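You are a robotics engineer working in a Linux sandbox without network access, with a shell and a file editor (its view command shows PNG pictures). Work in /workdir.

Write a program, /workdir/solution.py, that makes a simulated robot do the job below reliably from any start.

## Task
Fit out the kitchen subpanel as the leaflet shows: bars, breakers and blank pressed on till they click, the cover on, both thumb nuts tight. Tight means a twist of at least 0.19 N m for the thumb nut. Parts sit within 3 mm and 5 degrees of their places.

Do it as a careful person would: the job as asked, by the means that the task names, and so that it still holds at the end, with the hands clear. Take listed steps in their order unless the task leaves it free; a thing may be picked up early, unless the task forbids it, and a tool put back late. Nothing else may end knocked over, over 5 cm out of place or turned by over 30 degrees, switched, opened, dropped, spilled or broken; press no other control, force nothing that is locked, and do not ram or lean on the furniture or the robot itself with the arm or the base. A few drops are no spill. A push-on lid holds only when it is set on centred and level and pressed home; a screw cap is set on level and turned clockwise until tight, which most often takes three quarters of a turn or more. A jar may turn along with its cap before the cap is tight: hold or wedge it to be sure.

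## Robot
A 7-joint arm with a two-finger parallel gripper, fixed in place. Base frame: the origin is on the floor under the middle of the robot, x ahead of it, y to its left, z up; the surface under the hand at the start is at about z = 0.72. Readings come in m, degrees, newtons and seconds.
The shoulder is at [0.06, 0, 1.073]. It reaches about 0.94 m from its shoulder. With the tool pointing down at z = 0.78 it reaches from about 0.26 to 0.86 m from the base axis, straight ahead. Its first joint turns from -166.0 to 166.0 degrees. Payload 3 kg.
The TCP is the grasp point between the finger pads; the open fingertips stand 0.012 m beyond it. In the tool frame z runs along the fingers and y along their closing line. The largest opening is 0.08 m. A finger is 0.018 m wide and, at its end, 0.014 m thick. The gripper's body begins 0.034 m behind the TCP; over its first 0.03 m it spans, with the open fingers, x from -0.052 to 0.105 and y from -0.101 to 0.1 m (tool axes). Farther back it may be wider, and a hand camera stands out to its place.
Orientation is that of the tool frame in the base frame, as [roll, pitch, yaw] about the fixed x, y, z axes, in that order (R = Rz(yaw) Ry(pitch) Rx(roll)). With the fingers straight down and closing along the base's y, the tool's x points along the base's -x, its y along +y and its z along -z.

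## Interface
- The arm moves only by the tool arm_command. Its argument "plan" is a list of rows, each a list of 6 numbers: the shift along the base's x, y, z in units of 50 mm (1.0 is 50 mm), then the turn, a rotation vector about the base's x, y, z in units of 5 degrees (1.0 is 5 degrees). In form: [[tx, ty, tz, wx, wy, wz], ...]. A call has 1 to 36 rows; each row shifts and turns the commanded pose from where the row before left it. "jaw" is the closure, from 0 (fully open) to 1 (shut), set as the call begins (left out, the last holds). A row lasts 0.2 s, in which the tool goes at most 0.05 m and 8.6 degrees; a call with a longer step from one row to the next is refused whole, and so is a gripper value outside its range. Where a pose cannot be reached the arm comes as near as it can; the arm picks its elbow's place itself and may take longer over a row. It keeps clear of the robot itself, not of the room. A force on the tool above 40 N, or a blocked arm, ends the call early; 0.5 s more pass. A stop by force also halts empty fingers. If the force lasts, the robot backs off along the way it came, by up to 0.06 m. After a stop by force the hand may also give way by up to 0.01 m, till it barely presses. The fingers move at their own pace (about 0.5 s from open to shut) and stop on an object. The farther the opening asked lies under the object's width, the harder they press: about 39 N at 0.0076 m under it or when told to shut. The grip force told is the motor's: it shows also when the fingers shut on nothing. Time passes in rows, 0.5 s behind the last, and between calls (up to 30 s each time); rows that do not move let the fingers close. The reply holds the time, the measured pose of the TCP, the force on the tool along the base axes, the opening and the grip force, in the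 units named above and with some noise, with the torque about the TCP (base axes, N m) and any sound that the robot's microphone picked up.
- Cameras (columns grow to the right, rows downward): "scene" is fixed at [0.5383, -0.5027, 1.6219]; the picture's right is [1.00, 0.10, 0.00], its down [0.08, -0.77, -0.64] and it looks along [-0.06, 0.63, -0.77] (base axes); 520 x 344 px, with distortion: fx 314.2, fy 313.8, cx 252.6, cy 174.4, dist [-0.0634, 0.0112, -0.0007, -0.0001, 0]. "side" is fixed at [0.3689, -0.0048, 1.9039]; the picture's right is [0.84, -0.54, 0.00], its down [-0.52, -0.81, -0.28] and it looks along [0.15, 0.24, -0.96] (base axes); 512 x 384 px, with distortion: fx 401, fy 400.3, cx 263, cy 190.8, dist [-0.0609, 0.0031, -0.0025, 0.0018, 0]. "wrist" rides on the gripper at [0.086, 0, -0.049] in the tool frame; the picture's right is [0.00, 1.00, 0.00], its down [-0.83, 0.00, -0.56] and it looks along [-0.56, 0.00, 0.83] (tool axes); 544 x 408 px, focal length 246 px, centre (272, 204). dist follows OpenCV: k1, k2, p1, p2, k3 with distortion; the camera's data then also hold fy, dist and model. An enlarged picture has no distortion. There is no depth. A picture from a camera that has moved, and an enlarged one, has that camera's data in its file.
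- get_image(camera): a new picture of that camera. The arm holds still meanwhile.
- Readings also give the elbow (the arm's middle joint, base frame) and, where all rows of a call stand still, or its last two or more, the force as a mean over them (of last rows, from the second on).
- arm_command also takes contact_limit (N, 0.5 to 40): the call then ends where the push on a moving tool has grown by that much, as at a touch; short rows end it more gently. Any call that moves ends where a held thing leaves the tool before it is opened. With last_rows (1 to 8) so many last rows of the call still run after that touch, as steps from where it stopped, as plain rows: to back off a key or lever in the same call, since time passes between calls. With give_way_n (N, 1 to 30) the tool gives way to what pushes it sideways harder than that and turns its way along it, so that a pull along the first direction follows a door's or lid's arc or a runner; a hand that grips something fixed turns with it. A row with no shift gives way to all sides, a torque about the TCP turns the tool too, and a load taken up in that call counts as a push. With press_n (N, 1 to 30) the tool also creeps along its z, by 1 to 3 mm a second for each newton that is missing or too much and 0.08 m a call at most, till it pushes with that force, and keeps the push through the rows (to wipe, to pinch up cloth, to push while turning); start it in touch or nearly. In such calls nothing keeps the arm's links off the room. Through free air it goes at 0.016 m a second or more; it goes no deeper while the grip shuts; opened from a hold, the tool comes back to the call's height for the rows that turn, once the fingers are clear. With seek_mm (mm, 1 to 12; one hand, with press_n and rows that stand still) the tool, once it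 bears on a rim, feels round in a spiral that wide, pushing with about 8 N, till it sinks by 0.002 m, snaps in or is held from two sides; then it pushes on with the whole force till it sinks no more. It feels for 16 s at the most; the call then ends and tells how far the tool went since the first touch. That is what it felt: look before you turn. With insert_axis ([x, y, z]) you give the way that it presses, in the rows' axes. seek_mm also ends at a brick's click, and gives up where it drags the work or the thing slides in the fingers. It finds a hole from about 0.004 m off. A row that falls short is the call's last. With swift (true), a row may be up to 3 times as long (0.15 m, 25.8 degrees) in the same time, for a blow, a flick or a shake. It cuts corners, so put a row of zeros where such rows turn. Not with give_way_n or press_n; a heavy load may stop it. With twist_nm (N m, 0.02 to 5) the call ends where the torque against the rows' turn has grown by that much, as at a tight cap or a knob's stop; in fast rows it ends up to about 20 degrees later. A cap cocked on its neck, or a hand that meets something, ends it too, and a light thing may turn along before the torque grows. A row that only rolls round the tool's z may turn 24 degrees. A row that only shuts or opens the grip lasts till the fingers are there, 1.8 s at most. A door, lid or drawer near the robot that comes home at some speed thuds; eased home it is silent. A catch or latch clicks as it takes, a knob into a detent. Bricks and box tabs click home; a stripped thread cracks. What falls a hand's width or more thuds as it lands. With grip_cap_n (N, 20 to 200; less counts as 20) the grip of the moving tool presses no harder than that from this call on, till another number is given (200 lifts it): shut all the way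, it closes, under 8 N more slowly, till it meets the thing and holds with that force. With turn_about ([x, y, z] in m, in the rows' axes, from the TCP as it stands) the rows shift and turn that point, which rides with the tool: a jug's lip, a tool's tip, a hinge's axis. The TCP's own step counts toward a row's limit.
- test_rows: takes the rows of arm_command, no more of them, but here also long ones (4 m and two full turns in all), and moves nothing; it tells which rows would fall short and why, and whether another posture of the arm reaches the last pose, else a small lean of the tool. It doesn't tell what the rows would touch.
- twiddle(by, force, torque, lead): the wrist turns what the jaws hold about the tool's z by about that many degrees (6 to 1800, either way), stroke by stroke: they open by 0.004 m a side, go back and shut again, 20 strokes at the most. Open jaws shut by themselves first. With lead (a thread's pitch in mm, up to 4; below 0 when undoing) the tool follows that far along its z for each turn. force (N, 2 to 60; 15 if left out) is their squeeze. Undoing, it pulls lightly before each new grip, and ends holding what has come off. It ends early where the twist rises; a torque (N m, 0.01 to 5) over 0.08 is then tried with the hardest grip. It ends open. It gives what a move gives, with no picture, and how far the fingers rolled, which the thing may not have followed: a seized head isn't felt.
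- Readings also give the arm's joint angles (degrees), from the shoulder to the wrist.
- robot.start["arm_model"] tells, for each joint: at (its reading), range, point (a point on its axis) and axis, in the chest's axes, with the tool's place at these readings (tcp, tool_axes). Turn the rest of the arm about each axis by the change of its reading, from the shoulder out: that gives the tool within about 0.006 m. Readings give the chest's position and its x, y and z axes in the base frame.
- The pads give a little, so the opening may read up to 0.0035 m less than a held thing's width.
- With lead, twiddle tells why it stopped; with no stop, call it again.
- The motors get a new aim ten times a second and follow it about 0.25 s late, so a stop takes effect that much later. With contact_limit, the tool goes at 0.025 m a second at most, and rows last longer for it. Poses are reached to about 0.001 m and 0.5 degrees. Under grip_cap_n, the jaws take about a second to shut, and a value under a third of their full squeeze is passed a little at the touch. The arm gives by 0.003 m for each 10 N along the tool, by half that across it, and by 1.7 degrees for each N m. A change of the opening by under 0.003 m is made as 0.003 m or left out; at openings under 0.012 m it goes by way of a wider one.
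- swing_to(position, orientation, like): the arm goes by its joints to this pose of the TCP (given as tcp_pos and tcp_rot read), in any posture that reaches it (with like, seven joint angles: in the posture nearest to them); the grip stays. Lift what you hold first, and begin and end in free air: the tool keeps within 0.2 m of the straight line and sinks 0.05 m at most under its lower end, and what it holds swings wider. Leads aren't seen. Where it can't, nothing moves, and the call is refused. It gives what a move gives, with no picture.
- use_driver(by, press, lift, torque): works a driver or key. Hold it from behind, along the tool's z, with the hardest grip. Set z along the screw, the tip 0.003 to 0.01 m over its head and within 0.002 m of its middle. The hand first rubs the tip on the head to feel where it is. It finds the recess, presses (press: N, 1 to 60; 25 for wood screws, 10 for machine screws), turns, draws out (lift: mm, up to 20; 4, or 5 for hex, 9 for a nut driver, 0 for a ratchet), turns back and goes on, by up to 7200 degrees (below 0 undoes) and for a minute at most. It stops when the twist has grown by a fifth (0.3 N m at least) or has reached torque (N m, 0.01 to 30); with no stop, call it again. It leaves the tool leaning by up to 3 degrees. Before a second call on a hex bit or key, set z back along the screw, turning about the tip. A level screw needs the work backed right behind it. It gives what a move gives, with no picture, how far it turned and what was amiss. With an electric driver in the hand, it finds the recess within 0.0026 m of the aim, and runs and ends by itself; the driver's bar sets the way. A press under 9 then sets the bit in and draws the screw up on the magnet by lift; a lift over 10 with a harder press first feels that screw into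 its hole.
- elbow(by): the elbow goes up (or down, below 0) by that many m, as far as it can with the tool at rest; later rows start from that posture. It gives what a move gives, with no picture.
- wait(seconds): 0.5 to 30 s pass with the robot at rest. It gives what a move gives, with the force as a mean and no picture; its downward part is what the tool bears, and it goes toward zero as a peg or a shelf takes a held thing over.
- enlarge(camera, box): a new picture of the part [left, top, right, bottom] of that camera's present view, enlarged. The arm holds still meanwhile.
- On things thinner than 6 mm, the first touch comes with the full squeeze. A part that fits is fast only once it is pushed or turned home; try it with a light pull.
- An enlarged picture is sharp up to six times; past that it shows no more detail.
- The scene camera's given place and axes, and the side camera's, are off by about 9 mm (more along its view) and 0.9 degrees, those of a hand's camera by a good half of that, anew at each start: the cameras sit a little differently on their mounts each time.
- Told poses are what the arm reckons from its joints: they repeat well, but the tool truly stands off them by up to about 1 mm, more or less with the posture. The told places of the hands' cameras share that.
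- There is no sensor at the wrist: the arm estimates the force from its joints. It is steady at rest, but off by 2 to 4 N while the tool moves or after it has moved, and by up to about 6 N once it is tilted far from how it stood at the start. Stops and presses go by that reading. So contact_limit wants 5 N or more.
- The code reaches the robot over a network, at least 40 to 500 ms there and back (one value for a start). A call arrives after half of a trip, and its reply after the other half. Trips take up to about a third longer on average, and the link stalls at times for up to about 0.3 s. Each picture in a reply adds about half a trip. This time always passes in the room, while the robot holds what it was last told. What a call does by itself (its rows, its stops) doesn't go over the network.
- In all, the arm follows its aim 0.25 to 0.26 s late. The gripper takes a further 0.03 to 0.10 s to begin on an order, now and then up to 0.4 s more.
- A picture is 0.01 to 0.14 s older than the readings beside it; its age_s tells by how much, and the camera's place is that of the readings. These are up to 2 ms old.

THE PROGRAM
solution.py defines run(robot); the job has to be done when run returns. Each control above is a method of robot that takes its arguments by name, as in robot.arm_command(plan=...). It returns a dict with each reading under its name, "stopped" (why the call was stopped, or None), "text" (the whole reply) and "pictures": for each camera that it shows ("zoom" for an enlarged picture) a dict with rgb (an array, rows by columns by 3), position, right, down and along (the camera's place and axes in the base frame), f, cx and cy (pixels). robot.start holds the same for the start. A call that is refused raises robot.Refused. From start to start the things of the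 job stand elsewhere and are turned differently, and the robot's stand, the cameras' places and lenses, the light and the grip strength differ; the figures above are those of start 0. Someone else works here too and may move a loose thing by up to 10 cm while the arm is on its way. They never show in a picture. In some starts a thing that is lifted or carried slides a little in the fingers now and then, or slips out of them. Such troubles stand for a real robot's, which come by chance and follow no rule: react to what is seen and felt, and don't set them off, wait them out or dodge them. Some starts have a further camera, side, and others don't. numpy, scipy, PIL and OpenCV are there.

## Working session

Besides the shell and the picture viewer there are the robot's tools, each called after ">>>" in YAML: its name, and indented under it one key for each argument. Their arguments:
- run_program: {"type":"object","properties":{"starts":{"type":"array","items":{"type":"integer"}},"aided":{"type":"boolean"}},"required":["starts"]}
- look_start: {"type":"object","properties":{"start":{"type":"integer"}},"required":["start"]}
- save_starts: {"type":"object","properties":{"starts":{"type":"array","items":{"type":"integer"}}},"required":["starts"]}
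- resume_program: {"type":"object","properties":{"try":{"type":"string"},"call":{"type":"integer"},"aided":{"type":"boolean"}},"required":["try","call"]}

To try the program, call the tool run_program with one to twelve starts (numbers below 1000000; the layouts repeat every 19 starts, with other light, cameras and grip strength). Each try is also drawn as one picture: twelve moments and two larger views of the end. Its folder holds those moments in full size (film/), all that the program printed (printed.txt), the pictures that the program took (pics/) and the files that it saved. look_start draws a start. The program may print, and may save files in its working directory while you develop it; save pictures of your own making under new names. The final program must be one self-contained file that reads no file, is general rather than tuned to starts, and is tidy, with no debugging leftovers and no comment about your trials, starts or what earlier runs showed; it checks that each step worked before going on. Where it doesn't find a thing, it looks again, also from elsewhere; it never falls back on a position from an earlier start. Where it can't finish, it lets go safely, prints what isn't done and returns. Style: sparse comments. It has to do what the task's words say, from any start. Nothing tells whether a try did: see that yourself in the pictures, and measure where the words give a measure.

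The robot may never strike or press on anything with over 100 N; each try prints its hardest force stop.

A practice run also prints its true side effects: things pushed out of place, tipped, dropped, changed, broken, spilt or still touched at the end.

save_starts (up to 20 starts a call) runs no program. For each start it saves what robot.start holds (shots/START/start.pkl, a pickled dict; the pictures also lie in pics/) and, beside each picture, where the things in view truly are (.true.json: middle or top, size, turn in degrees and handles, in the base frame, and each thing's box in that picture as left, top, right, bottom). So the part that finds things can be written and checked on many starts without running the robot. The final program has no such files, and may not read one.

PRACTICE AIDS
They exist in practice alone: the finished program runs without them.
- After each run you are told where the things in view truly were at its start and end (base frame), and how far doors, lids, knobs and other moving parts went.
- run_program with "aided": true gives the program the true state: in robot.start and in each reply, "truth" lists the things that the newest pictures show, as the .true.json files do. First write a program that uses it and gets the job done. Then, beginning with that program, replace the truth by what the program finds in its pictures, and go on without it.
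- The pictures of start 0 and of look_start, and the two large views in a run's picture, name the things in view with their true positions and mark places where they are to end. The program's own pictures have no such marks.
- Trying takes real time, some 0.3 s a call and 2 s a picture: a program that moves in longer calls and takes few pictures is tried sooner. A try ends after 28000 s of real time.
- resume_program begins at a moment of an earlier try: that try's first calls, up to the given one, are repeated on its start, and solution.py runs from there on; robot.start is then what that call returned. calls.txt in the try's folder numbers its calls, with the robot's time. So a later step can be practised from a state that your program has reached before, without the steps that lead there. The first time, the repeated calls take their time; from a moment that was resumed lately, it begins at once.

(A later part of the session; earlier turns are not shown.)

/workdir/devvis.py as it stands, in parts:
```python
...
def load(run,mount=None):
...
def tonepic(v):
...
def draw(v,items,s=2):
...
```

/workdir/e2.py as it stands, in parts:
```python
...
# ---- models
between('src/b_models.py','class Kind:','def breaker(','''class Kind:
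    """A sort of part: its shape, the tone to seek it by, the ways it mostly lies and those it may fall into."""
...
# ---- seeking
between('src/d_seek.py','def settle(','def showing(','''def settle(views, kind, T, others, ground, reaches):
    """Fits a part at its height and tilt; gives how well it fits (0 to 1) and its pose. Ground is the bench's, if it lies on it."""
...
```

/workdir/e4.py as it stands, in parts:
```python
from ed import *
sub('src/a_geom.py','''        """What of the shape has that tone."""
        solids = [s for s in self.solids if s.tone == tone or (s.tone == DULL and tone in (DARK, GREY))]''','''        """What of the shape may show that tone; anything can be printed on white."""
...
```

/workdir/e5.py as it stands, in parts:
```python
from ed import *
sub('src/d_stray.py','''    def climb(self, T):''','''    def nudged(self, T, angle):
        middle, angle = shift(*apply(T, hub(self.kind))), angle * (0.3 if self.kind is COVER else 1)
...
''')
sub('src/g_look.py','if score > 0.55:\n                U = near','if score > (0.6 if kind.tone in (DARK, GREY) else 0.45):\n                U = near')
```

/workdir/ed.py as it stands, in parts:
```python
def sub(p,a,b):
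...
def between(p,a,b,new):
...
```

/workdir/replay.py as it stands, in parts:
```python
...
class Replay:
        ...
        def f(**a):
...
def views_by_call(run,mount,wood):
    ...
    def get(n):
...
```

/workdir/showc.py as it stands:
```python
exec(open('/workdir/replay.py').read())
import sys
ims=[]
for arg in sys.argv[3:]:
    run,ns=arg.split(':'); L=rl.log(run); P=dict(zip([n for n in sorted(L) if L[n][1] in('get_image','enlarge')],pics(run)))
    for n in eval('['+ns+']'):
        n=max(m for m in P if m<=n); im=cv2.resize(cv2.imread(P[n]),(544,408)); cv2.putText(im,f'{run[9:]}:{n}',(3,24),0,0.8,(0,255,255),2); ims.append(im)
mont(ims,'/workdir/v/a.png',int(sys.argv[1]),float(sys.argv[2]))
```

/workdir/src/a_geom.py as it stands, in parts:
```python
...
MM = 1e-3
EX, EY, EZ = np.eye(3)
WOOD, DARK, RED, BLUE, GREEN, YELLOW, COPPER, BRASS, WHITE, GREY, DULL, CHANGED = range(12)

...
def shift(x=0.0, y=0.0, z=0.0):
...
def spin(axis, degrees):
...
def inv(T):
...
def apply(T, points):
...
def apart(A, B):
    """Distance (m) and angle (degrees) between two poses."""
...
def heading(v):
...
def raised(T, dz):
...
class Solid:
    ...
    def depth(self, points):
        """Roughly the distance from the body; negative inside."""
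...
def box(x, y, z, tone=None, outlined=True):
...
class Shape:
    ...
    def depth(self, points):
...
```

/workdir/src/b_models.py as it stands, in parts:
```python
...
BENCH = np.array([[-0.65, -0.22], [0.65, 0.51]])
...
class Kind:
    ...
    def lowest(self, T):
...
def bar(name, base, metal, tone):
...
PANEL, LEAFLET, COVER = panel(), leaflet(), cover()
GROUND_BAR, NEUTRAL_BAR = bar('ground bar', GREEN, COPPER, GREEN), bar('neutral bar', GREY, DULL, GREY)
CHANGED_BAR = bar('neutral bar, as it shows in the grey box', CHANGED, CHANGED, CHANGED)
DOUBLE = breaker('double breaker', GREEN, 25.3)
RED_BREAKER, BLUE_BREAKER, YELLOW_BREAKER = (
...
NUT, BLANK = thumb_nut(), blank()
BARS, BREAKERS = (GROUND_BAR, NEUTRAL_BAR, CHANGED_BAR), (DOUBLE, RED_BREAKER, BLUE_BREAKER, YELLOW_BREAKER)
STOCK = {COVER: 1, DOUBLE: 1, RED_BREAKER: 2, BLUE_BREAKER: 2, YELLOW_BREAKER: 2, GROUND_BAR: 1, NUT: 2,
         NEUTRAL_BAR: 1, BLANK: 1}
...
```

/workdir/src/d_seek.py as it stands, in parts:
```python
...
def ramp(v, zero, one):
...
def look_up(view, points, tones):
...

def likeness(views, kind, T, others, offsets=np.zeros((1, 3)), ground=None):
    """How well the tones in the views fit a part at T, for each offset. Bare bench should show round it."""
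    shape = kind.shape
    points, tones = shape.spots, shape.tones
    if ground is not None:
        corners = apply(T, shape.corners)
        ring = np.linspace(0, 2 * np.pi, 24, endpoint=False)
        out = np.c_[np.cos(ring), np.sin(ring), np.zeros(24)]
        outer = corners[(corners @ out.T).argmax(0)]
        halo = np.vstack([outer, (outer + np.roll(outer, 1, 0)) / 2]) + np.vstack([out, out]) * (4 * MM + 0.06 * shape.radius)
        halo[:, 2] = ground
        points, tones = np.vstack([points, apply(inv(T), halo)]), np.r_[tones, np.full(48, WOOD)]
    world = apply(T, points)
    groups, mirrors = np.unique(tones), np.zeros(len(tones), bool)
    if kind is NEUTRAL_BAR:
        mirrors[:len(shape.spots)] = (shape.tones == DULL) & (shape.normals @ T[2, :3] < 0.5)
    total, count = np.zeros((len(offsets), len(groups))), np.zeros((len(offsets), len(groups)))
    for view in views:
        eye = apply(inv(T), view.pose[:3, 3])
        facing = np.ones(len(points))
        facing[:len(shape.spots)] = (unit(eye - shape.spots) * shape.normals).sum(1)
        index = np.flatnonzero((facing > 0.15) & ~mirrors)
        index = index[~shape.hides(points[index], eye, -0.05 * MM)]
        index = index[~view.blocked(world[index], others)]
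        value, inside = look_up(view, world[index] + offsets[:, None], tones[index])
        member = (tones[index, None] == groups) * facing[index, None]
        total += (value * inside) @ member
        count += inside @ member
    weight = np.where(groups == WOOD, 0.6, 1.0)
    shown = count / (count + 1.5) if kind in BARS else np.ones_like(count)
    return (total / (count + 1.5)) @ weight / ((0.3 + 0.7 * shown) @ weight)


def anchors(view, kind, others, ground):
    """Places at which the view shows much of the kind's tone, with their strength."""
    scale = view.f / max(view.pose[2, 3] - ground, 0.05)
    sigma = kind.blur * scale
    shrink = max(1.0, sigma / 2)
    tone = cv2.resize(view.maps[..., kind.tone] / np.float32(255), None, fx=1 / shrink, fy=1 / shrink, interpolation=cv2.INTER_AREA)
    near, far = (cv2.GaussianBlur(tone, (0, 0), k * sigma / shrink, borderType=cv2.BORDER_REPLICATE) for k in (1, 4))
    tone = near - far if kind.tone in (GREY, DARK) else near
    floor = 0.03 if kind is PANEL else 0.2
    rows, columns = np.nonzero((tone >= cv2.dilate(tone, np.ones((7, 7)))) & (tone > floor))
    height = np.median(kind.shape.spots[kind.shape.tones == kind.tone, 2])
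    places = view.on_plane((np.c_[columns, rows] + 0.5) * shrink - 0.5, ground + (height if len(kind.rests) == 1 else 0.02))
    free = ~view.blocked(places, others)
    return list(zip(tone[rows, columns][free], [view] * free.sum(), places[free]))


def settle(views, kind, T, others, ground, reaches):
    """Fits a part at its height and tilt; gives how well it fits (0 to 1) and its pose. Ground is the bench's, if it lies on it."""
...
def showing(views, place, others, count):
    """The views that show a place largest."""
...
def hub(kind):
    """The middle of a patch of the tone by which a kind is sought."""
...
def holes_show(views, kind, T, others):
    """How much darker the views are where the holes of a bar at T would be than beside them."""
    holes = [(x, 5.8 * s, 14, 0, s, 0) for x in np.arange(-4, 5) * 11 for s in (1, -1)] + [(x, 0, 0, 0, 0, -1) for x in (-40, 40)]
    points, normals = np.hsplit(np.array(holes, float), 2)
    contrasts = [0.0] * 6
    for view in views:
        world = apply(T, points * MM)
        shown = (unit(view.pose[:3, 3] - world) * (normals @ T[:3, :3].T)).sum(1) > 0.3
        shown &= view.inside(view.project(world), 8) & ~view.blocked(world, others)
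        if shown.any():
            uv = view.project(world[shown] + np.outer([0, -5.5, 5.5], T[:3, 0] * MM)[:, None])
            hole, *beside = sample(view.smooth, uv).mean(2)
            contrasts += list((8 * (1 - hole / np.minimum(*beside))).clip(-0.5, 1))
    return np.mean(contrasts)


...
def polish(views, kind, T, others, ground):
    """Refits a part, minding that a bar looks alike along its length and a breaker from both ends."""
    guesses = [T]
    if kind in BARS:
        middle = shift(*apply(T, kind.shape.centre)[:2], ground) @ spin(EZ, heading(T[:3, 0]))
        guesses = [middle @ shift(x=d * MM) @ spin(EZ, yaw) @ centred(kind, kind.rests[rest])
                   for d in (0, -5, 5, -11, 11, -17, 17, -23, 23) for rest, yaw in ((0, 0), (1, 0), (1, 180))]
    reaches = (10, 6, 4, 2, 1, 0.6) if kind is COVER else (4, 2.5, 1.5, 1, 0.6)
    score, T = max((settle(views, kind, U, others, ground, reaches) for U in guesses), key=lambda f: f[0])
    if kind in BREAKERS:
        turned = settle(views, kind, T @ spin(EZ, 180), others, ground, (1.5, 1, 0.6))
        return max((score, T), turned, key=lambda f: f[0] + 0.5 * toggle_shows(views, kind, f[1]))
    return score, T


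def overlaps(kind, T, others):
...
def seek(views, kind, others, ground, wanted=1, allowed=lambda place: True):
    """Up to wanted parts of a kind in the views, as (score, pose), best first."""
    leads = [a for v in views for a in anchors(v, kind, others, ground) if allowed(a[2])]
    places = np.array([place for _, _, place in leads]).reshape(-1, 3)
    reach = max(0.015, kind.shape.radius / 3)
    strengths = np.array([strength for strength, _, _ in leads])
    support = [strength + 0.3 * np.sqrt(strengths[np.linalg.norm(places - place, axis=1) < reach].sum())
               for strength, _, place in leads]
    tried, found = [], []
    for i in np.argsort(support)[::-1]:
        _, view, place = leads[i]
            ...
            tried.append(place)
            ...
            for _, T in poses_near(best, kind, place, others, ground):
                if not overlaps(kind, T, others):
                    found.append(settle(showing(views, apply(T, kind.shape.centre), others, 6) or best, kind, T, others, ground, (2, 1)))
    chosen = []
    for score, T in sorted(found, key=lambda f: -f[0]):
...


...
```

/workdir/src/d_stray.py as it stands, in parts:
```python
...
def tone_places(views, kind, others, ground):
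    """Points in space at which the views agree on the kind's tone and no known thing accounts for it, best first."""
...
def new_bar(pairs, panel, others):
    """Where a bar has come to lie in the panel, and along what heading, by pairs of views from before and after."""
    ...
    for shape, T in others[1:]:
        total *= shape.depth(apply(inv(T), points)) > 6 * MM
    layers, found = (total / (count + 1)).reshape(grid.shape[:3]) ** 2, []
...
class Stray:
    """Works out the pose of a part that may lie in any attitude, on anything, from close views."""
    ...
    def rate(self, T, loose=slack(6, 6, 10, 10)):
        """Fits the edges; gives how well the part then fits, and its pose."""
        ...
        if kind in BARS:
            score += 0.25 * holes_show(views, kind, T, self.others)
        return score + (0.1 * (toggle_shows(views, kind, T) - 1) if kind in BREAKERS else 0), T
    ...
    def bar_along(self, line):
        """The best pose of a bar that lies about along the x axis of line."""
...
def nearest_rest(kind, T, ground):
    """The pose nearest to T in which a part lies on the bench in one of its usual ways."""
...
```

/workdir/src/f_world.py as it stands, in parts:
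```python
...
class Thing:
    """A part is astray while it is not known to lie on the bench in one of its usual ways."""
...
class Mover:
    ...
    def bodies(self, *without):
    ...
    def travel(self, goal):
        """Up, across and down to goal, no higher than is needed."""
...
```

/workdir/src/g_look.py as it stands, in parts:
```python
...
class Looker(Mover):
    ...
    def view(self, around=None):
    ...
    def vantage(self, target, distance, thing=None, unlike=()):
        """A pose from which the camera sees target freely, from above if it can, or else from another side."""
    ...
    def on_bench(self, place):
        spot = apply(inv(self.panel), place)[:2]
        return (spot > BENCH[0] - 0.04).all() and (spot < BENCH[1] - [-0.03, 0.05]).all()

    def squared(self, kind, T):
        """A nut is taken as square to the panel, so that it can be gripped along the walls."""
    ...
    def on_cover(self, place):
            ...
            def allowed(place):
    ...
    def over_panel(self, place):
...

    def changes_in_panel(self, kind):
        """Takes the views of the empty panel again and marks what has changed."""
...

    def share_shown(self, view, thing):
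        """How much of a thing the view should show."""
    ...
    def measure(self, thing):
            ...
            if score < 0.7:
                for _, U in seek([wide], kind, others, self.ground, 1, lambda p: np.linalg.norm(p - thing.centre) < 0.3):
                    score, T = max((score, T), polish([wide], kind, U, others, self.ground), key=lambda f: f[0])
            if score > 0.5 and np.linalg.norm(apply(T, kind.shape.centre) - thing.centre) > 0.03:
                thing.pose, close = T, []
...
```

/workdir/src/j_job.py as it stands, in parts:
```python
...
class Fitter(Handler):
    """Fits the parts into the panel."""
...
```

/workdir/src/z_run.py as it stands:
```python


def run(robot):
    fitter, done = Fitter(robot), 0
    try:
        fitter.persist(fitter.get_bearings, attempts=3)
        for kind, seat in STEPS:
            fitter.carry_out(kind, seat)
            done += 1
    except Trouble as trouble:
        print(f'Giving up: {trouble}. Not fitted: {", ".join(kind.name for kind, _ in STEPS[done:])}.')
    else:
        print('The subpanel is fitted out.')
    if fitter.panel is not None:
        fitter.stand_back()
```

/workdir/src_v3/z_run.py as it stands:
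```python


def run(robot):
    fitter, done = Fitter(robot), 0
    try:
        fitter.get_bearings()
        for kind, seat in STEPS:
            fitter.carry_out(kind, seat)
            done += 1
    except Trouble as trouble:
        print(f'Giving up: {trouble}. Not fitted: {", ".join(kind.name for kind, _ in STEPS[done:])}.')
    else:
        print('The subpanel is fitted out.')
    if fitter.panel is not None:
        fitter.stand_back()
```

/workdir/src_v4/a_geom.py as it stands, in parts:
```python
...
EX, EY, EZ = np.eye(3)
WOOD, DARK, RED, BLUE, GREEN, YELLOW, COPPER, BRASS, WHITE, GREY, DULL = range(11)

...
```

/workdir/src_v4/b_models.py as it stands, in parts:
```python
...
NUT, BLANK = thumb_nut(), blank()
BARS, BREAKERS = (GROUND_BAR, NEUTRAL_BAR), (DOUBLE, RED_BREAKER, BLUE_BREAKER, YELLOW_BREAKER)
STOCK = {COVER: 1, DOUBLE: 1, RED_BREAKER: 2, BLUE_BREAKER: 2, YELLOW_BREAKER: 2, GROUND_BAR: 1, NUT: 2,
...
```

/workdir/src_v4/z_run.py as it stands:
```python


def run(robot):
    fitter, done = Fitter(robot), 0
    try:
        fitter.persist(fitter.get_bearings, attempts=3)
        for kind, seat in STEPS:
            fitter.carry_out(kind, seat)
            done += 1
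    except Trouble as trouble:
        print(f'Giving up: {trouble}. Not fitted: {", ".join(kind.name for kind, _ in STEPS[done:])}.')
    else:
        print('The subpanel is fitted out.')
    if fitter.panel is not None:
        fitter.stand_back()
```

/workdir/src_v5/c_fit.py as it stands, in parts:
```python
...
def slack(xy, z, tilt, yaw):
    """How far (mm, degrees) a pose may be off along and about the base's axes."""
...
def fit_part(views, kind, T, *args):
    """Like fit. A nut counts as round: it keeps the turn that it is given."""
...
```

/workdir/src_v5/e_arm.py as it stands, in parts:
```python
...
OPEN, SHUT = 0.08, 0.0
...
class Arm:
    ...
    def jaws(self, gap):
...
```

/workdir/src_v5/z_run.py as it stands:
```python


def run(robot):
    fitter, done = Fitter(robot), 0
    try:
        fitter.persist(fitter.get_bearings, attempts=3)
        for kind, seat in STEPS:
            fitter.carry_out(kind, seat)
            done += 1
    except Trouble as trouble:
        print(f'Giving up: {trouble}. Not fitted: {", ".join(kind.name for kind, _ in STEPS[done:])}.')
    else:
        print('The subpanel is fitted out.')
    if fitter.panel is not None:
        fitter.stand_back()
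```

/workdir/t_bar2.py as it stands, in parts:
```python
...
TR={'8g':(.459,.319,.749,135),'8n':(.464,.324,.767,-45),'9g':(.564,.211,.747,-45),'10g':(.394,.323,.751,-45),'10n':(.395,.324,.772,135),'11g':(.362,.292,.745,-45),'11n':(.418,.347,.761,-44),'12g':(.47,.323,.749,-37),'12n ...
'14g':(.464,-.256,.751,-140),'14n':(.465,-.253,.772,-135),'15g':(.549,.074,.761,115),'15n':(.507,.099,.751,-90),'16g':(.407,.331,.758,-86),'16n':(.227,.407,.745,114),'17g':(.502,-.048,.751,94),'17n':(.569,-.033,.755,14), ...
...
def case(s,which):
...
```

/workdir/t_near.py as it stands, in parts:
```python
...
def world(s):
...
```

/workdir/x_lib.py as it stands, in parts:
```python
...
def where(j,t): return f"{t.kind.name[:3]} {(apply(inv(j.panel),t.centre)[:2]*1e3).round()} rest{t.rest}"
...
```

```bash
cd /workdir; cat > t_b4.py <<'E'
exec(open('/workdir/t_bar2.py').read().split("if __name__")[0])
for s in (8,9,10,11,14,17,18):
    V,E,P=case(s,'gro'); t=TR[f'{s}g']; T=shift(*t[:2],t[2]-.012)@spin(EZ,t[3])
    print(s,round(new_bar(zip(E,V),P,[(PANEL.bulk,P),(GROUND_BAR.shape,T)])[0],2),end='; ')
E
python3 t_b4.py; python3 rl.py 034_start9 120 132 | cut -c1-110;  python3 showc.py 3 0.9 034_start9:123,124,126
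```

```text
8 0.32; 9 0.52; 10 0.18; 11 0.36; 14 0.2; 17 0.22; 18 0.51; 120 arm_c {'plan': 3, 'jaw': 0.5874999999999999} t 242.7 [0.2434, 0.441, 0.7439] [-172.1, 0.0, -41.1]  F [0.3,
121 arm_c {'plan': 4} t 244.3 [0.2434, 0.4406, 0.7983] [-172.2, 0.0, -41.1]  F [-0.1, -0.2, -0.5] Mz -0.22 gap
122 swing {} t 246.4 [0.2052, 0.4618, 0.8428] [-179.9, -34.1, -30.2]  F [-1.1, -0.7, -0.2] Mz -0.25 gap 0.033 
123 get_image
124 swing {} t 251.1 [0.1594, 0.3786, 0.8409] [-179.7, -34.0, -30.2]  F [-1.8, 1.1, -0.1] Mz 0.01 gap 0.033  
125 get_image
126 swing {} t 255.7 [0.145, 0.317, 0.8401] [180.0, -34.1, -59.9]  F [-1.9, -0.5, 1.9] Mz 0.27 gap 0.033  
127 get_image
128 swing {} t 260.4 [0.1299, 0.2825, 0.943] [-179.9, -33.7, -90.0]  F [0.2, -0.1, -0.6] Mz -0.06 gap 0.033  
129 get_image
130 swing {} t 265.9 [0.1754, 0.3194, 0.8706] [179.7, 14.0, 59.7]  F [-0.6, 0.6, 0.9] Mz -0.07 gap 0.033  
131 get_image
132 swing {} t 272.2 [0.1421, 0.3789, 0.9068] [179.9, -34.2, -30.0]  F [-1.9, -0.7, 0.0] Mz 0.01 gap 0.033  
```

View /workdir/v/a.png

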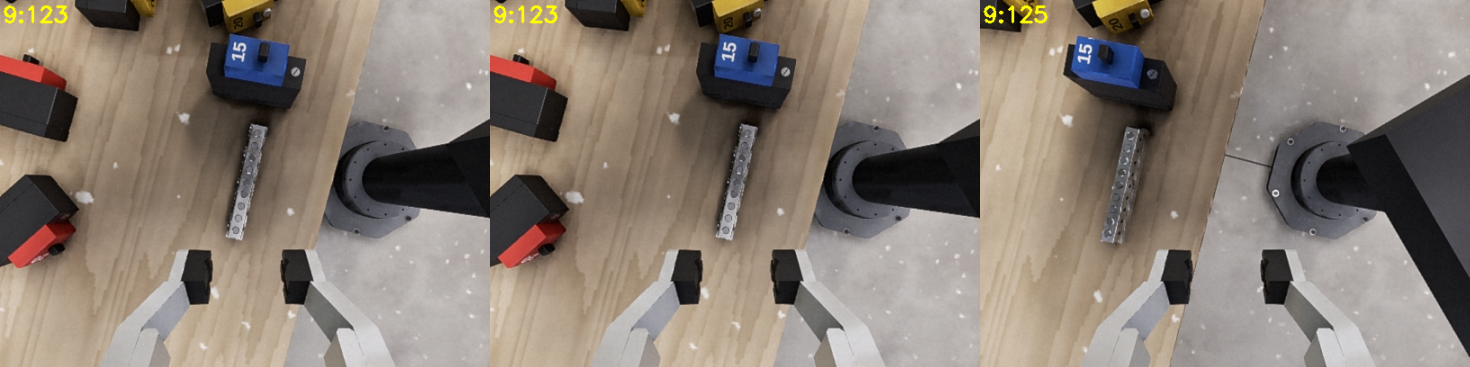

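```bash
cd /workdir; cat > t_n9.py <<'E'
exec(open('/workdir/replay.py').read())
D=pickle.load(open('runs/034_start9/col_gro.pkl','rb')); get,ks=views_by_call('034_start9',D['mount'],D['wood']); P=D['panel']; g=P[2,3]
T0=shift(.242,.44,g)@spin(EZ,-43); k=NEUTRAL_BAR
for n in (123,125):
    v=get(n); s,T=polish([v],k,T0,[],g); print(n,round(s,2),T[:3,3],T[2,:3].round(2),'like',likeness([v],k,T,[],ground=g).round(2),'ag',round(fit_part([v],k,T,slack(1,1,.3,1),(1,.6))[1],2))
    T=settle([v],k,T0,[],g,(2,1,.6)); print('  true',round(T[0],2),likeness([v],k,T[1],[],ground=g).round(2),likeness([v],k,T[1],[]).round(2))
    print('  seek',[(round(s,2),U[:3,3].round(3)) for s,U in seek([v],k,[],g,2)])
v=get(123); cv2.imwrite('v/a.png',np.hstack([draw(v,[(k.shape,T0)],2)[200:600,380:760],cv2.resize(tonepic(v),None,fx=2,fy=2,interpolation=0)[200:600,380:760]]))
E
python3 t_n9.py
```

```text
123 0.66 [0.234 0.434 0.729] [ 0.    0.99 -0.17] like [0.75] ag 0.5
  true 0.63 [0.63] [0.66]
  seek [(np.float64(0.66), array([0.193, 0.347, 0.729])), (np.float64(0.6), array([0.238, 0.433, 0.729]))]
125 0.59 [0.252 0.446 0.729] [-0.    0.99 -0.17] like [0.63] ag 0.53
  true 0.49 [0.46] [0.44]
  seek [(np.float64(0.57), array([0.176, 0.28 , 0.729])), (np.float64(0.54), array([0.117, 0.305, 0.729]))]
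```

View /workdir/v/a.png

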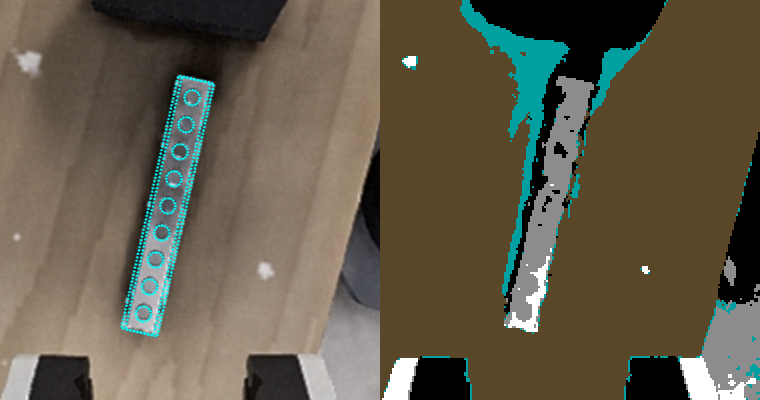

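```bash
cd /workdir; cat > /tmp/e.py <<'E'
import sys; sys.path.insert(0,'/workdir')
from ed import *
sub('src/d_seek.py',"""    groups, mirrors = np.unique(tones), np.zeros(len(tones), bool)
    if kind is NEUTRAL_BAR:
        mirrors[:len(shape.spots)] = (shape.tones == DULL) & (shape.normals @ T[2, :3] < 0.5)
""","""    groups, mirrors = np.unique(tones), np.zeros(len(tones), bool)
    if kind is NEUTRAL_BAR:
        mirrors[:len(shape.spots)] = shape.normals @ T[2, :3] < 0.5
""")
sub('src/d_seek.py',"""        member = (tones""","""        if kind is NEUTRAL_BAR:
            value -= 2.5 * (tones[index] == WOOD) * look_up(view, world[index] + offsets[:, None], GREY)[0]
        member = (tones""")
sub('src/d_seek.py',"""    score, T = max((settle(views, kind, U, others, ground, reaches) for U in guesses), key=lambda f: f[0])
""","""    score, T = max((settle(views, kind, U, others, ground, reaches) for U in guesses),
                   key=lambda f: f[0] + (0.1 * holes_show(views, kind, f[1], others) if kind in BARS else 0))
""")
sub('src/d_seek.py',"if not overlaps(kind, T, others):\n                    found","if allowed(apply(T, kind.shape.centre)) and not overlaps(kind, T, others):\n                    found")
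sub('src/g_look.py',"(spot > BENCH[0] - 0.04).all() and (spot < BENCH[1] - [-0.03, 0.05]).all()","(spot > BENCH[0] - 0.01).all() and (spot < BENCH[1] - [-0.01, 0.05]).all()")
sub('src/g_look.py',"lambda p: np.linalg.norm(p - thing.centre) < 0.3):","lambda p: self.on_bench(p) and np.linalg.norm(p - thing.centre) < 0.3):")
sub('src/a_geom.py',"GREY, DULL, CHANGED = range(12)","GREY, DULL = range(11)")
sub('src/b_models.py',"CHANGED_BAR = bar('neutral bar, as it shows in the grey box', CHANGED, CHANGED, CHANGED)\n","")
sub('src/b_models.py',"(GROUND_BAR, NEUTRAL_BAR, CHANGED_BAR)","(GROUND_BAR, NEUTRAL_BAR)")
between('src/g_look.py','    def changes_in_panel(','    def share_shown(','''    def panel_again(self):
        """The views of the empty panel, each with a new one from the same place."""
        pairs = []
        self.arm.jaws(OPEN)
        for earlier in self.empty_panel:
            with contextlib.suppress(NoWay):
                self.travel(earlier.tool)
                pairs.append((earlier, self.view(apply(self.panel, PANEL.shape.corners))))
        return pairs

    def examine(self, thing):
        """Close looks from several sides at a part that may lie anyhow. Tells whether it is there."""
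        kind, others, views = thing.kind, self.bodies(thing), []
        place = apply(thing.pose, hub(kind))
        if kind in BARS and self.over_panel(place):
            pairs = self.panel_again()
            strength, line = new_bar(pairs, self.panel, others)
            stray = Stray([view for _, view in pairs], kind, others, self.ground)
            finds = [stray.bar_along(line)] if strength > 0.45 else []
        else:
            around = place + box(1, 1, 0.5).corners / MM * (kind.shape.radius + 0.025)
            for _ in range(3):
                self.travel(self.vantage(place, 0.34 if kind is COVER else 0.19, thing, views))
                views.append(self.view(around))
            places = [p for p in tone_places(views, kind, others, self.ground)
                      if np.linalg.norm(p - place) < kind.shape.radius + 0.02]
            stray = Stray(views, kind, others, self.ground)
            finds = map(stray.best, places[:2])
        for score, T in finds:
            if score > (0.6 if kind.tone in (DARK, GREY) and views else 0.45):
                U = nearest_rest(kind, T, self.ground)
                usual = (apart(T, U)[1] < 4 and abs(kind.lowest(T) - self.ground) < 3 * MM
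                         or stray.rate(U, slack(10, 1, 0.1, 10))[0] > score - 0.03 and apart(T, U)[0] < 4 * MM)
                thing.astray = not usual or (kind is not COVER and self.on_cover(apply(T, kind.shape.centre)))
                if thing.astray:
                    T = self.squared(kind, T) if abs(T[2, 2]) > 0.9 else T @ spin(EZ, heading(T[2]) * (kind is NUT))
                    thing.pose = raised(T, max(0.0, self.ground - kind.lowest(T)))
                else:
                    thing.pose = self.squared(kind, U)
                thing.confirmed = True
                return True
        return False

''')
sub('src/d_stray.py',"        total *= shape.depth(apply(inv(T), points)) > 6 * MM","        total *= shape.depth(apply(inv(T), points)) > 16 * MM")
E
python3 /tmp/e.py; python3 t_n9.py; python3 t_b4.py; echo; cat t_stock.py; cat t_neu.py | head -20
```

```text
123 0.66 [0.234 0.434 0.729] [ 0.    0.99 -0.17] like [0.75] ag 0.5
  true 0.63 [0.63] [0.66]
  seek [(np.float64(0.6), array([0.238, 0.433, 0.729])), (np.float64(0.59), array([0.196, 0.344, 0.729]))]
125 0.6 [0.242 0.439 0.72 ] [0. 0. 1.] like [0.6] ag 0.61
  true 0.58 [0.6] [0.64]
  seek [(np.float64(0.57), array([0.273, 0.396, 0.72 ])), (np.float64(0.49), array([0.184, 0.279, 0.729]))]
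8 0.05; 9 0.14; 10 0.11; 11 0.02; 14 0.09; 17 0.05; 18 0.14; 
exec(open('/workdir/replay.py').read())
import sys,resource
for s in eval(sys.argv[1]):
    t0=time.process_time(); j=Fitter(Replay(f'027_start{s}',s)); scores=[]
    _p=polish
    def polish2(*a):
        r=_p(*a); scores.append((a[1].name,r[0],r[1])); return r
    globals()['polish']=polish2
    try: j.get_bearings()
    except (AssertionError,KeyError) as e: print(s,'replay broke',e)
    globals()['polish']=_p
    truth=[(t['name'],np.array(t['centre'])) for f in glob.glob(f'shots/{s}/pics/*.true.json') for t in json.load(open(f))['things'] if 'centre' in t]
    o=[]
    for n,sc,T in scores:
        k=[k for k in STOCK if k.name==n][0]; c=apply(T,k.shape.centre); d=min([np.linalg.norm((c-p)[:2]) for m,p in truth if n in m]+[9])
        o.append(f'{n[:3]} {sc:.2f}'+(f'(off {d*1e3:.0f})' if d>.006 else ''))
    print(s,f'{time.process_time()-t0:.0f}s {resource.getrusage(0).ru_maxrss//1024}MB',' '.join(o),'lack',[k.name for k in j.lacking()],flush=True)
    pickle.dump(dict(panel=j.panel,mount=j.arm.mount,wood=j.wood,things=[(t.kind.name,t.pose) for t in j.things]),open(f'lay/{s}.pkl','wb'))
exec(open('/workdir/replay.py').read())
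KINDS={k.name:k for k in list(STOCK)+[LEAFLET]}
def setup(s,run=None):
    L=pickle.load(open(f'lay/{s}.pkl','rb')); get,ns=views_by_call(run or f'027_start{s}',L['mount'],L['wood']); 
    V=[get(n) for n in ns if n<62]; V=[v for v in V if abs(v.f-V[0].f)<1]
    truth={}
    for f in glob.glob(f'shots/{s}/pics/*.true.json'):
        for t in json.load(open(f))['things']:
            if 'centre' in t: truth[(t['name'],tuple(t['centre']))]=t
    return L,V,list(truth.values())
def crop(v,p,r=45):
    u,w=v.project(np.array([p]))[0].astype(int); im=cv2.copyMakeBorder(bgr(v),r,r,r,r,0); return cv2.resize(im[w:w+2*r,u:u+2*r],(200,200),interpolation=cv2.INTER_CUBIC)
if __name__=='__main__':
  ims=[]
  for s,name in ((8,'neutral bar'),(2,'neutral bar'),(3,'neutral bar'),(6,'yellow breaker')):
    L,V,truth=setup(s); others=[(PANEL.bulk,L['panel'])]+[(KINDS[n].bulk,T) for n,T in L['things'] if n!=name]
    mine=[apply(T,KINDS[n].shape.centre) for n,T in L['things'] if n==name]
    p=max((np.array(t['centre']) for t in truth if t['name']==name),key=lambda p:np.linalg.norm(p-mine[0]))
    print(s,apply(inv(L['panel']),p),apply(inv(L['panel']),mine[0]))
    for q in (p,mine[0]):
```

```bash
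cd /workdir; cat > t_n9.py <<'E'
exec(open('/workdir/replay.py').read())
src=open('src/d_seek.py').read(); a=src.index('def likeness'); b=src.index('def anchors')
exec(src[a:b].replace('def likeness','def lk').replace("    weight = np.where(groups","    print('   ',groups,(total/(count+1e-6)).round(2),count.round(1))\n    weight = np.where(groups"))
D=pickle.load(open('runs/034_start9/col_gro.pkl','rb')); get,ks=views_by_call('034_start9',D['mount'],D['wood']); P=D['panel']; g=P[2,3]
T0=shift(.242,.44,g)@spin(EZ,-43); k=NEUTRAL_BAR
for n in (123,125):
    v=get(n); s,T=polish([v],k,T0,[],g); print(n,round(s,2),T[:3,3],T[2,:3].round(2),'like',lk([v],k,T,[],ground=g).round(2),holes_show([v],k,T,[]))
    T=settle([v],k,T0,[],g,(2,1,.6)); print('  true',round(T[0],2),lk([v],k,T[1],[],ground=g).round(2))
    for s,U in seek([v],k,[],g,2): print('  seek',round(s,2),apply(inv(P),apply(U,k.shape.centre)),lk([v],k,U,[],ground=g))
E
python3 t_n9.py
```

```text
    [ 0  9 10] [[0.71 0.79 0.76]] [[48.  15.6 29.2]]
123 0.66 [0.234 0.434 0.729] [ 0.    0.99 -0.17] like [0.75] 0.0710630734761556
    [ 0  9 10] [[0.58 0.   0.87]] [[48.   0.  29.7]]
  true 0.63 [0.63]
    [ 0  9 10] [[0.73 0.83 0.58]] [[48.  15.6 29.1]]
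  seek 0.6 [-0.388 -0.135  0.008] [0.696]
    [ 0  9 10] [[0.19 0.72 0.93]] [[42.  15.1 28.6]]
  seek 0.59 [-0.355 -0.228  0.008] [0.663]
    [ 0  9 10] [[0.51 0.   0.85]] [[44.   0.  26.8]]
125 0.6 [0.242 0.439 0.72 ] [0. 0. 1.] like [0.6] 0.6
    [ 0  9 10] [[0.51 0.   0.85]] [[44.   0.  26.8]]
  true 0.58 [0.6]
    [ 0  9 10] [[0.83 0.   0.79]] [[44.   0.  27.2]]
  seek 0.57 [-0.338 -0.147  0.01 ] [0.667]
    [ 0  9 10] [[-0.07  0.67  0.97]] [[47.  14.4 26.8]]
  seek 0.49 [-0.325 -0.299  0.008] [0.6]
```

```bash
cd /workdir; cat > /tmp/e.py <<'E'
import sys; sys.path.insert(0,'/workdir')
from ed import *
sub('src/d_seek.py',"contrasts += list((8 * (1 - hole / np.minimum(*beside))).clip(-0.5, 1))","contrasts += list(ramp(hole / np.minimum(*beside), 1, 0.9) - 0.4)")
sub('src/d_seek.py','"""How much darker the views are where the holes of a bar at T would be than beside them."""','"""How far the views speak for (up to 0.6) or against the dark holes of a bar at T."""')
sub('src/d_seek.py',"(0.1 * holes_show(","(0.25 * holes_show(")
sub('src/d_stray.py',"score += 0.25 * holes_show(","score += 0.3 * holes_show(")
sub('src/d_seek.py',"* (4 * MM + 0.06 * shape.radius)","* ((7 if kind in BARS else 4) * MM + 0.06 * shape.radius)")
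sub('src/g_look.py',"""                    score, T = max((score, T), polish([wide], kind, U, others, self.ground), key=lambda f: f[0])
""","""                    score, T = max((score, T), polish([wide], kind, U, others, self.ground), key=lambda f: f[0] + 0.05 * (f[1] is T))
""")
E
python3 /tmp/e.py; python3 t_n9.py | grep -v "^    "; (python3 t_bar2.py 8g 9g 10g 11g 11n 12g 12n > a.txt &  python3 t_bar2.py 14g 15g 15n 16g 16n 17g 17n 18g 18n > b.txt; wait); cat a.txt b.txt | sed 's/blob.*|//;s/panel.*up/up/'
```

```text
123 0.66 [0.234 0.434 0.729] [ 0.    0.99 -0.17] like [0.75] -0.06783782839775085
  true 0.64 [0.65]
  seek 0.64 [-0.39  -0.138  0.01 ] [0.654]
  seek 0.59 [-0.355 -0.228  0.008] [0.671]
125 0.61 [0.242 0.439 0.72 ] [0. 0. 1.] like [0.61] 0.36000001430511475
  true 0.59 [0.62]
  seek 0.55 [-0.329 -0.138  0.011] [0.652]
  seek 0.48 [-0.321 -0.303  0.007] [0.612]
8g  0.88 [ 1. -1. -2.] 1 up [-0.    0.99 -0.15] fall 1.3 7s
9g  0.73 [ 1.  0. -2.] 0 up [0.   0.01 1.  ] fall 0.6 16s
10g  0.65 [ 0. -1. -1.] 0 up [0.01 0.03 1.  ] fall 0.1 17s
11g  0.63 [ 0.  0. -1.] 1 up [0.   0.02 1.  ] fall -0.4 15s
11n  0.66 [-11.  -1.  -1.] 0 up [-0. -0.  1.] fall 0.9 18s
12g  0.87 [ 4.  5. -2.] 8 up [ 0.   -0.99 -0.14] fall 0.7 8s
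12n  0.57 [-10.   1.  -2.] 0 up [ 0. -0.  1.] fall -1.5 14s
14g  0.70 [ 0.  0. -1.] 0 up [-0.   -0.02  1.  ] fall 0.1 15s
15g  0.65 [-11.   1.  -2.] 0 up [0.04 0.12 0.99] fall 1.1 17s
15n  0.68 [-0. -2. -2.] 0 up [0.   0.05 1.  ] fall -0.7 15s
16g  0.57 [11.  1. -4.] 0 up [ 0.16 -0.25  0.95] fall 0.1 14s
16n  0.81 [ 0.  0. -1.] 0 up [ 0.   -0.01 -1.  ] fall -0.3 6s
17g  0.58 [-0. -1. -1.] 0 up [-0.    0.02  1.  ] fall 0.7 13s
17n  0.90 [ 0. -0. -1.] 0 up [-0.22 -0.97 -0.13] fall 1.0 5s
18g  0.67 [-0. -1. -2.] 0 up [-0.01 -0.02  1.  ] fall 0.7 13s
18n  1.00 [ 1.  1. -1.] 0 up [ 0.    0.99 -0.14] fall 1.1 5s
```

```bash
cd /workdir; cat > t_stock2.py <<'E'
exec(open('/workdir/replay.py').read())
import sys
KINDS={k.name:k for k in list(STOCK)+[LEAFLET]}
class Fk:
    def __init__(s,n): s.start=pickle.load(open(f'shots/{n%19}/start.pkl','rb')); s.Refused=Exception
for run in sys.argv[1:]:
    s=int(run.split('start')[1]); L=pickle.load(open(f'runs/{run}/ck_0.pkl','rb')); get,ns=views_by_call(run,L['mount'],L['wood'])
    V=[get(n) for n in ns if n<=L['n']]; V=[v for v in V if abs(v.f-V[0].f)<1]
    j=Fitter(Fk(s)); j.panel=L['panel']; j.things=[Thing(KINDS[n],T) for n,T,f in L['things'] if 'bar' not in n and n not in ('blank','thumb nut')]; o=[]
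    truth=[(t['name'],np.array(t['centre'])) for f in glob.glob(f'shots/{s%19}/pics/*.true.json') for t in json.load(open(f))['things'] if 'centre' in t]
    for k in (GROUND_BAR,NEUTRAL_BAR):
        for _,T in seek(V,k,j.bodies(),j.ground,2,j.on_bench):
            sc,T=polish(showing(V,apply(T,k.shape.centre),j.bodies(),4) or V,k,T,j.bodies(),j.ground); c=apply(T,k.shape.centre)
            d,p=min([(np.linalg.norm((c-p)[:2]),p[2]) for m,p in truth if k.name in m]+[(9,0)])
            o.append(f'{k.name[:3]} {sc:.2f}'+(f'(off {d*1e3:.0f})' if d>.006 else '')+('(REST?)' if d<.03 and (p>.729)!=(T[2,2]>.9) else ''))
    print(run,' '.join(o),flush=True)
E
R=($(ls -d runs/028_* runs/032_* | xargs -n1 basename)); (python3 t_stock2.py ${R[@]:0:12} > a.txt & python3 t_stock2.py ${R[@]:12} > b.txt; wait); cat a.txt b.txt
```

```text
028_start0 gro 0.79 neu 0.89 neu 0.68(off 969)
028_start10 gro 0.63 neu 0.94 neu 0.55(off 964)
028_start11 gro 0.78 neu 0.69 neu 0.64(off 668)
028_start12 gro 0.80 neu 0.78 neu 0.61(off 727)
028_start2 gro 0.74 neu 0.70(off 536) neu 0.64(off 450)
028_start3 gro 0.81 neu 0.96 neu 0.65(off 720)
028_start4 gro 0.91 neu 0.52(off 807) neu 0.50(off 820)
028_start5 gro 0.57 neu 0.89 neu 0.71(off 864)
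028_start6 gro 0.81 neu 0.83 neu 0.58(off 766)
028_start7 gro 0.72 neu 0.70(off 913) neu 0.70(off 828)
028_start8 gro 0.73 neu 0.72(off 11) neu 0.50(off 599)
028_start9 gro 0.89 neu 0.78 neu 0.69(off 799)
032_start1 gro 0.89 neu 0.87 neu 0.69(off 737)
032_start13 gro 0.78 neu 0.79 neu 0.59(off 775)
032_start14 gro 0.66 neu 0.94 neu 0.64(off 746)
032_start15 gro 0.83 neu 0.92 neu 0.66(off 774)
032_start16 gro 0.85 neu 0.61(off 621) neu 0.71
032_start17 gro 0.84 neu 0.69(off 515) neu 0.88
032_start18 gro 0.78 neu 0.88 neu 0.47(off 507)
032_start19 gro 0.87 neu 0.77 neu 0.57(off 962)
032_start22 gro 0.78 neu 0.92 neu 0.59(off 866)
032_start26 gro 0.69 neu 0.95 neu 0.72(off 838)
032_start29 gro 0.67 neu 0.72(off 840) neu 0.92
```

```bash
cd /workdir && ls && wc -l src/*.py && cat build.sh
```

```text
__pycache__
a.txt
b.txt
bars.pkl
build.sh
cal0.pkl
devlib.py
devvis.py
dims.py
dims2.py
e1.py
e2.py
e3.py
e4.py
e5.py
e6.py
ed.py
exp1.py
exp2.py
exp3.py
exp4.py
lay
mont.py
pics
replay.py
rl.py
runs
shots
show.py
showc.py
showe.py
showp.py
showv.py
solution.py
src
src_v1
src_v2
src_v3
src_v4
src_v5
start0
t1.py
t_any.py
t_b2.py
t_b3.py
t_b4.py
t_bar.py
t_bar2.py
t_blank.py
t_c2.py
t_c3.py
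t_c4.py
t_col.py
t_cov.py
t_cov2.py
t_ex.py
t_in.py
t_lea.py
t_lea2.py
t_lea3.py
t_lea4.py
t_m.py
t_n9.py
t_near.py
t_neu.py
t_nut.py
t_par.py
t_plan.py
t_route.py
t_seat.py
t_seek.py
t_slip.py
t_stock.py
t_stock2.py
t_stud.py
t_way.py
t_why.py
t_x.py
tri.py
tri2.py
v
x_all.py
x_bar.py
x_cfg.py
x_col.py
x_cov.py
x_cov2.py
x_drop.py
x_e1.py
x_end.py
x_exa.py
x_ins.py
x_lib.py
x_nut.py
x_slip.py
x_survey.py
x_trace.py
   228 src/a_geom.py
   109 src/b_models.py
   166 src/c_fit.py
   241 src/d_seek.py
   206 src/d_stray.py
   172 src/e_arm.py
   155 src/f_world.py
   295 src/g_look.py
   213 src/h_grips.py
   286 src/i_hand.py
   313 src/j_job.py
    15 src/z_run.py
  2399 total
#!/bin/bash
# usage: build.sh [tail.py]  -> solution.py
cd /workdir; cat src/[a-y]_*.py ${1:-src/z_run.py} ${@:2} > solution.py; python3 -m py_compile solution.py && wc -l solution.py
```

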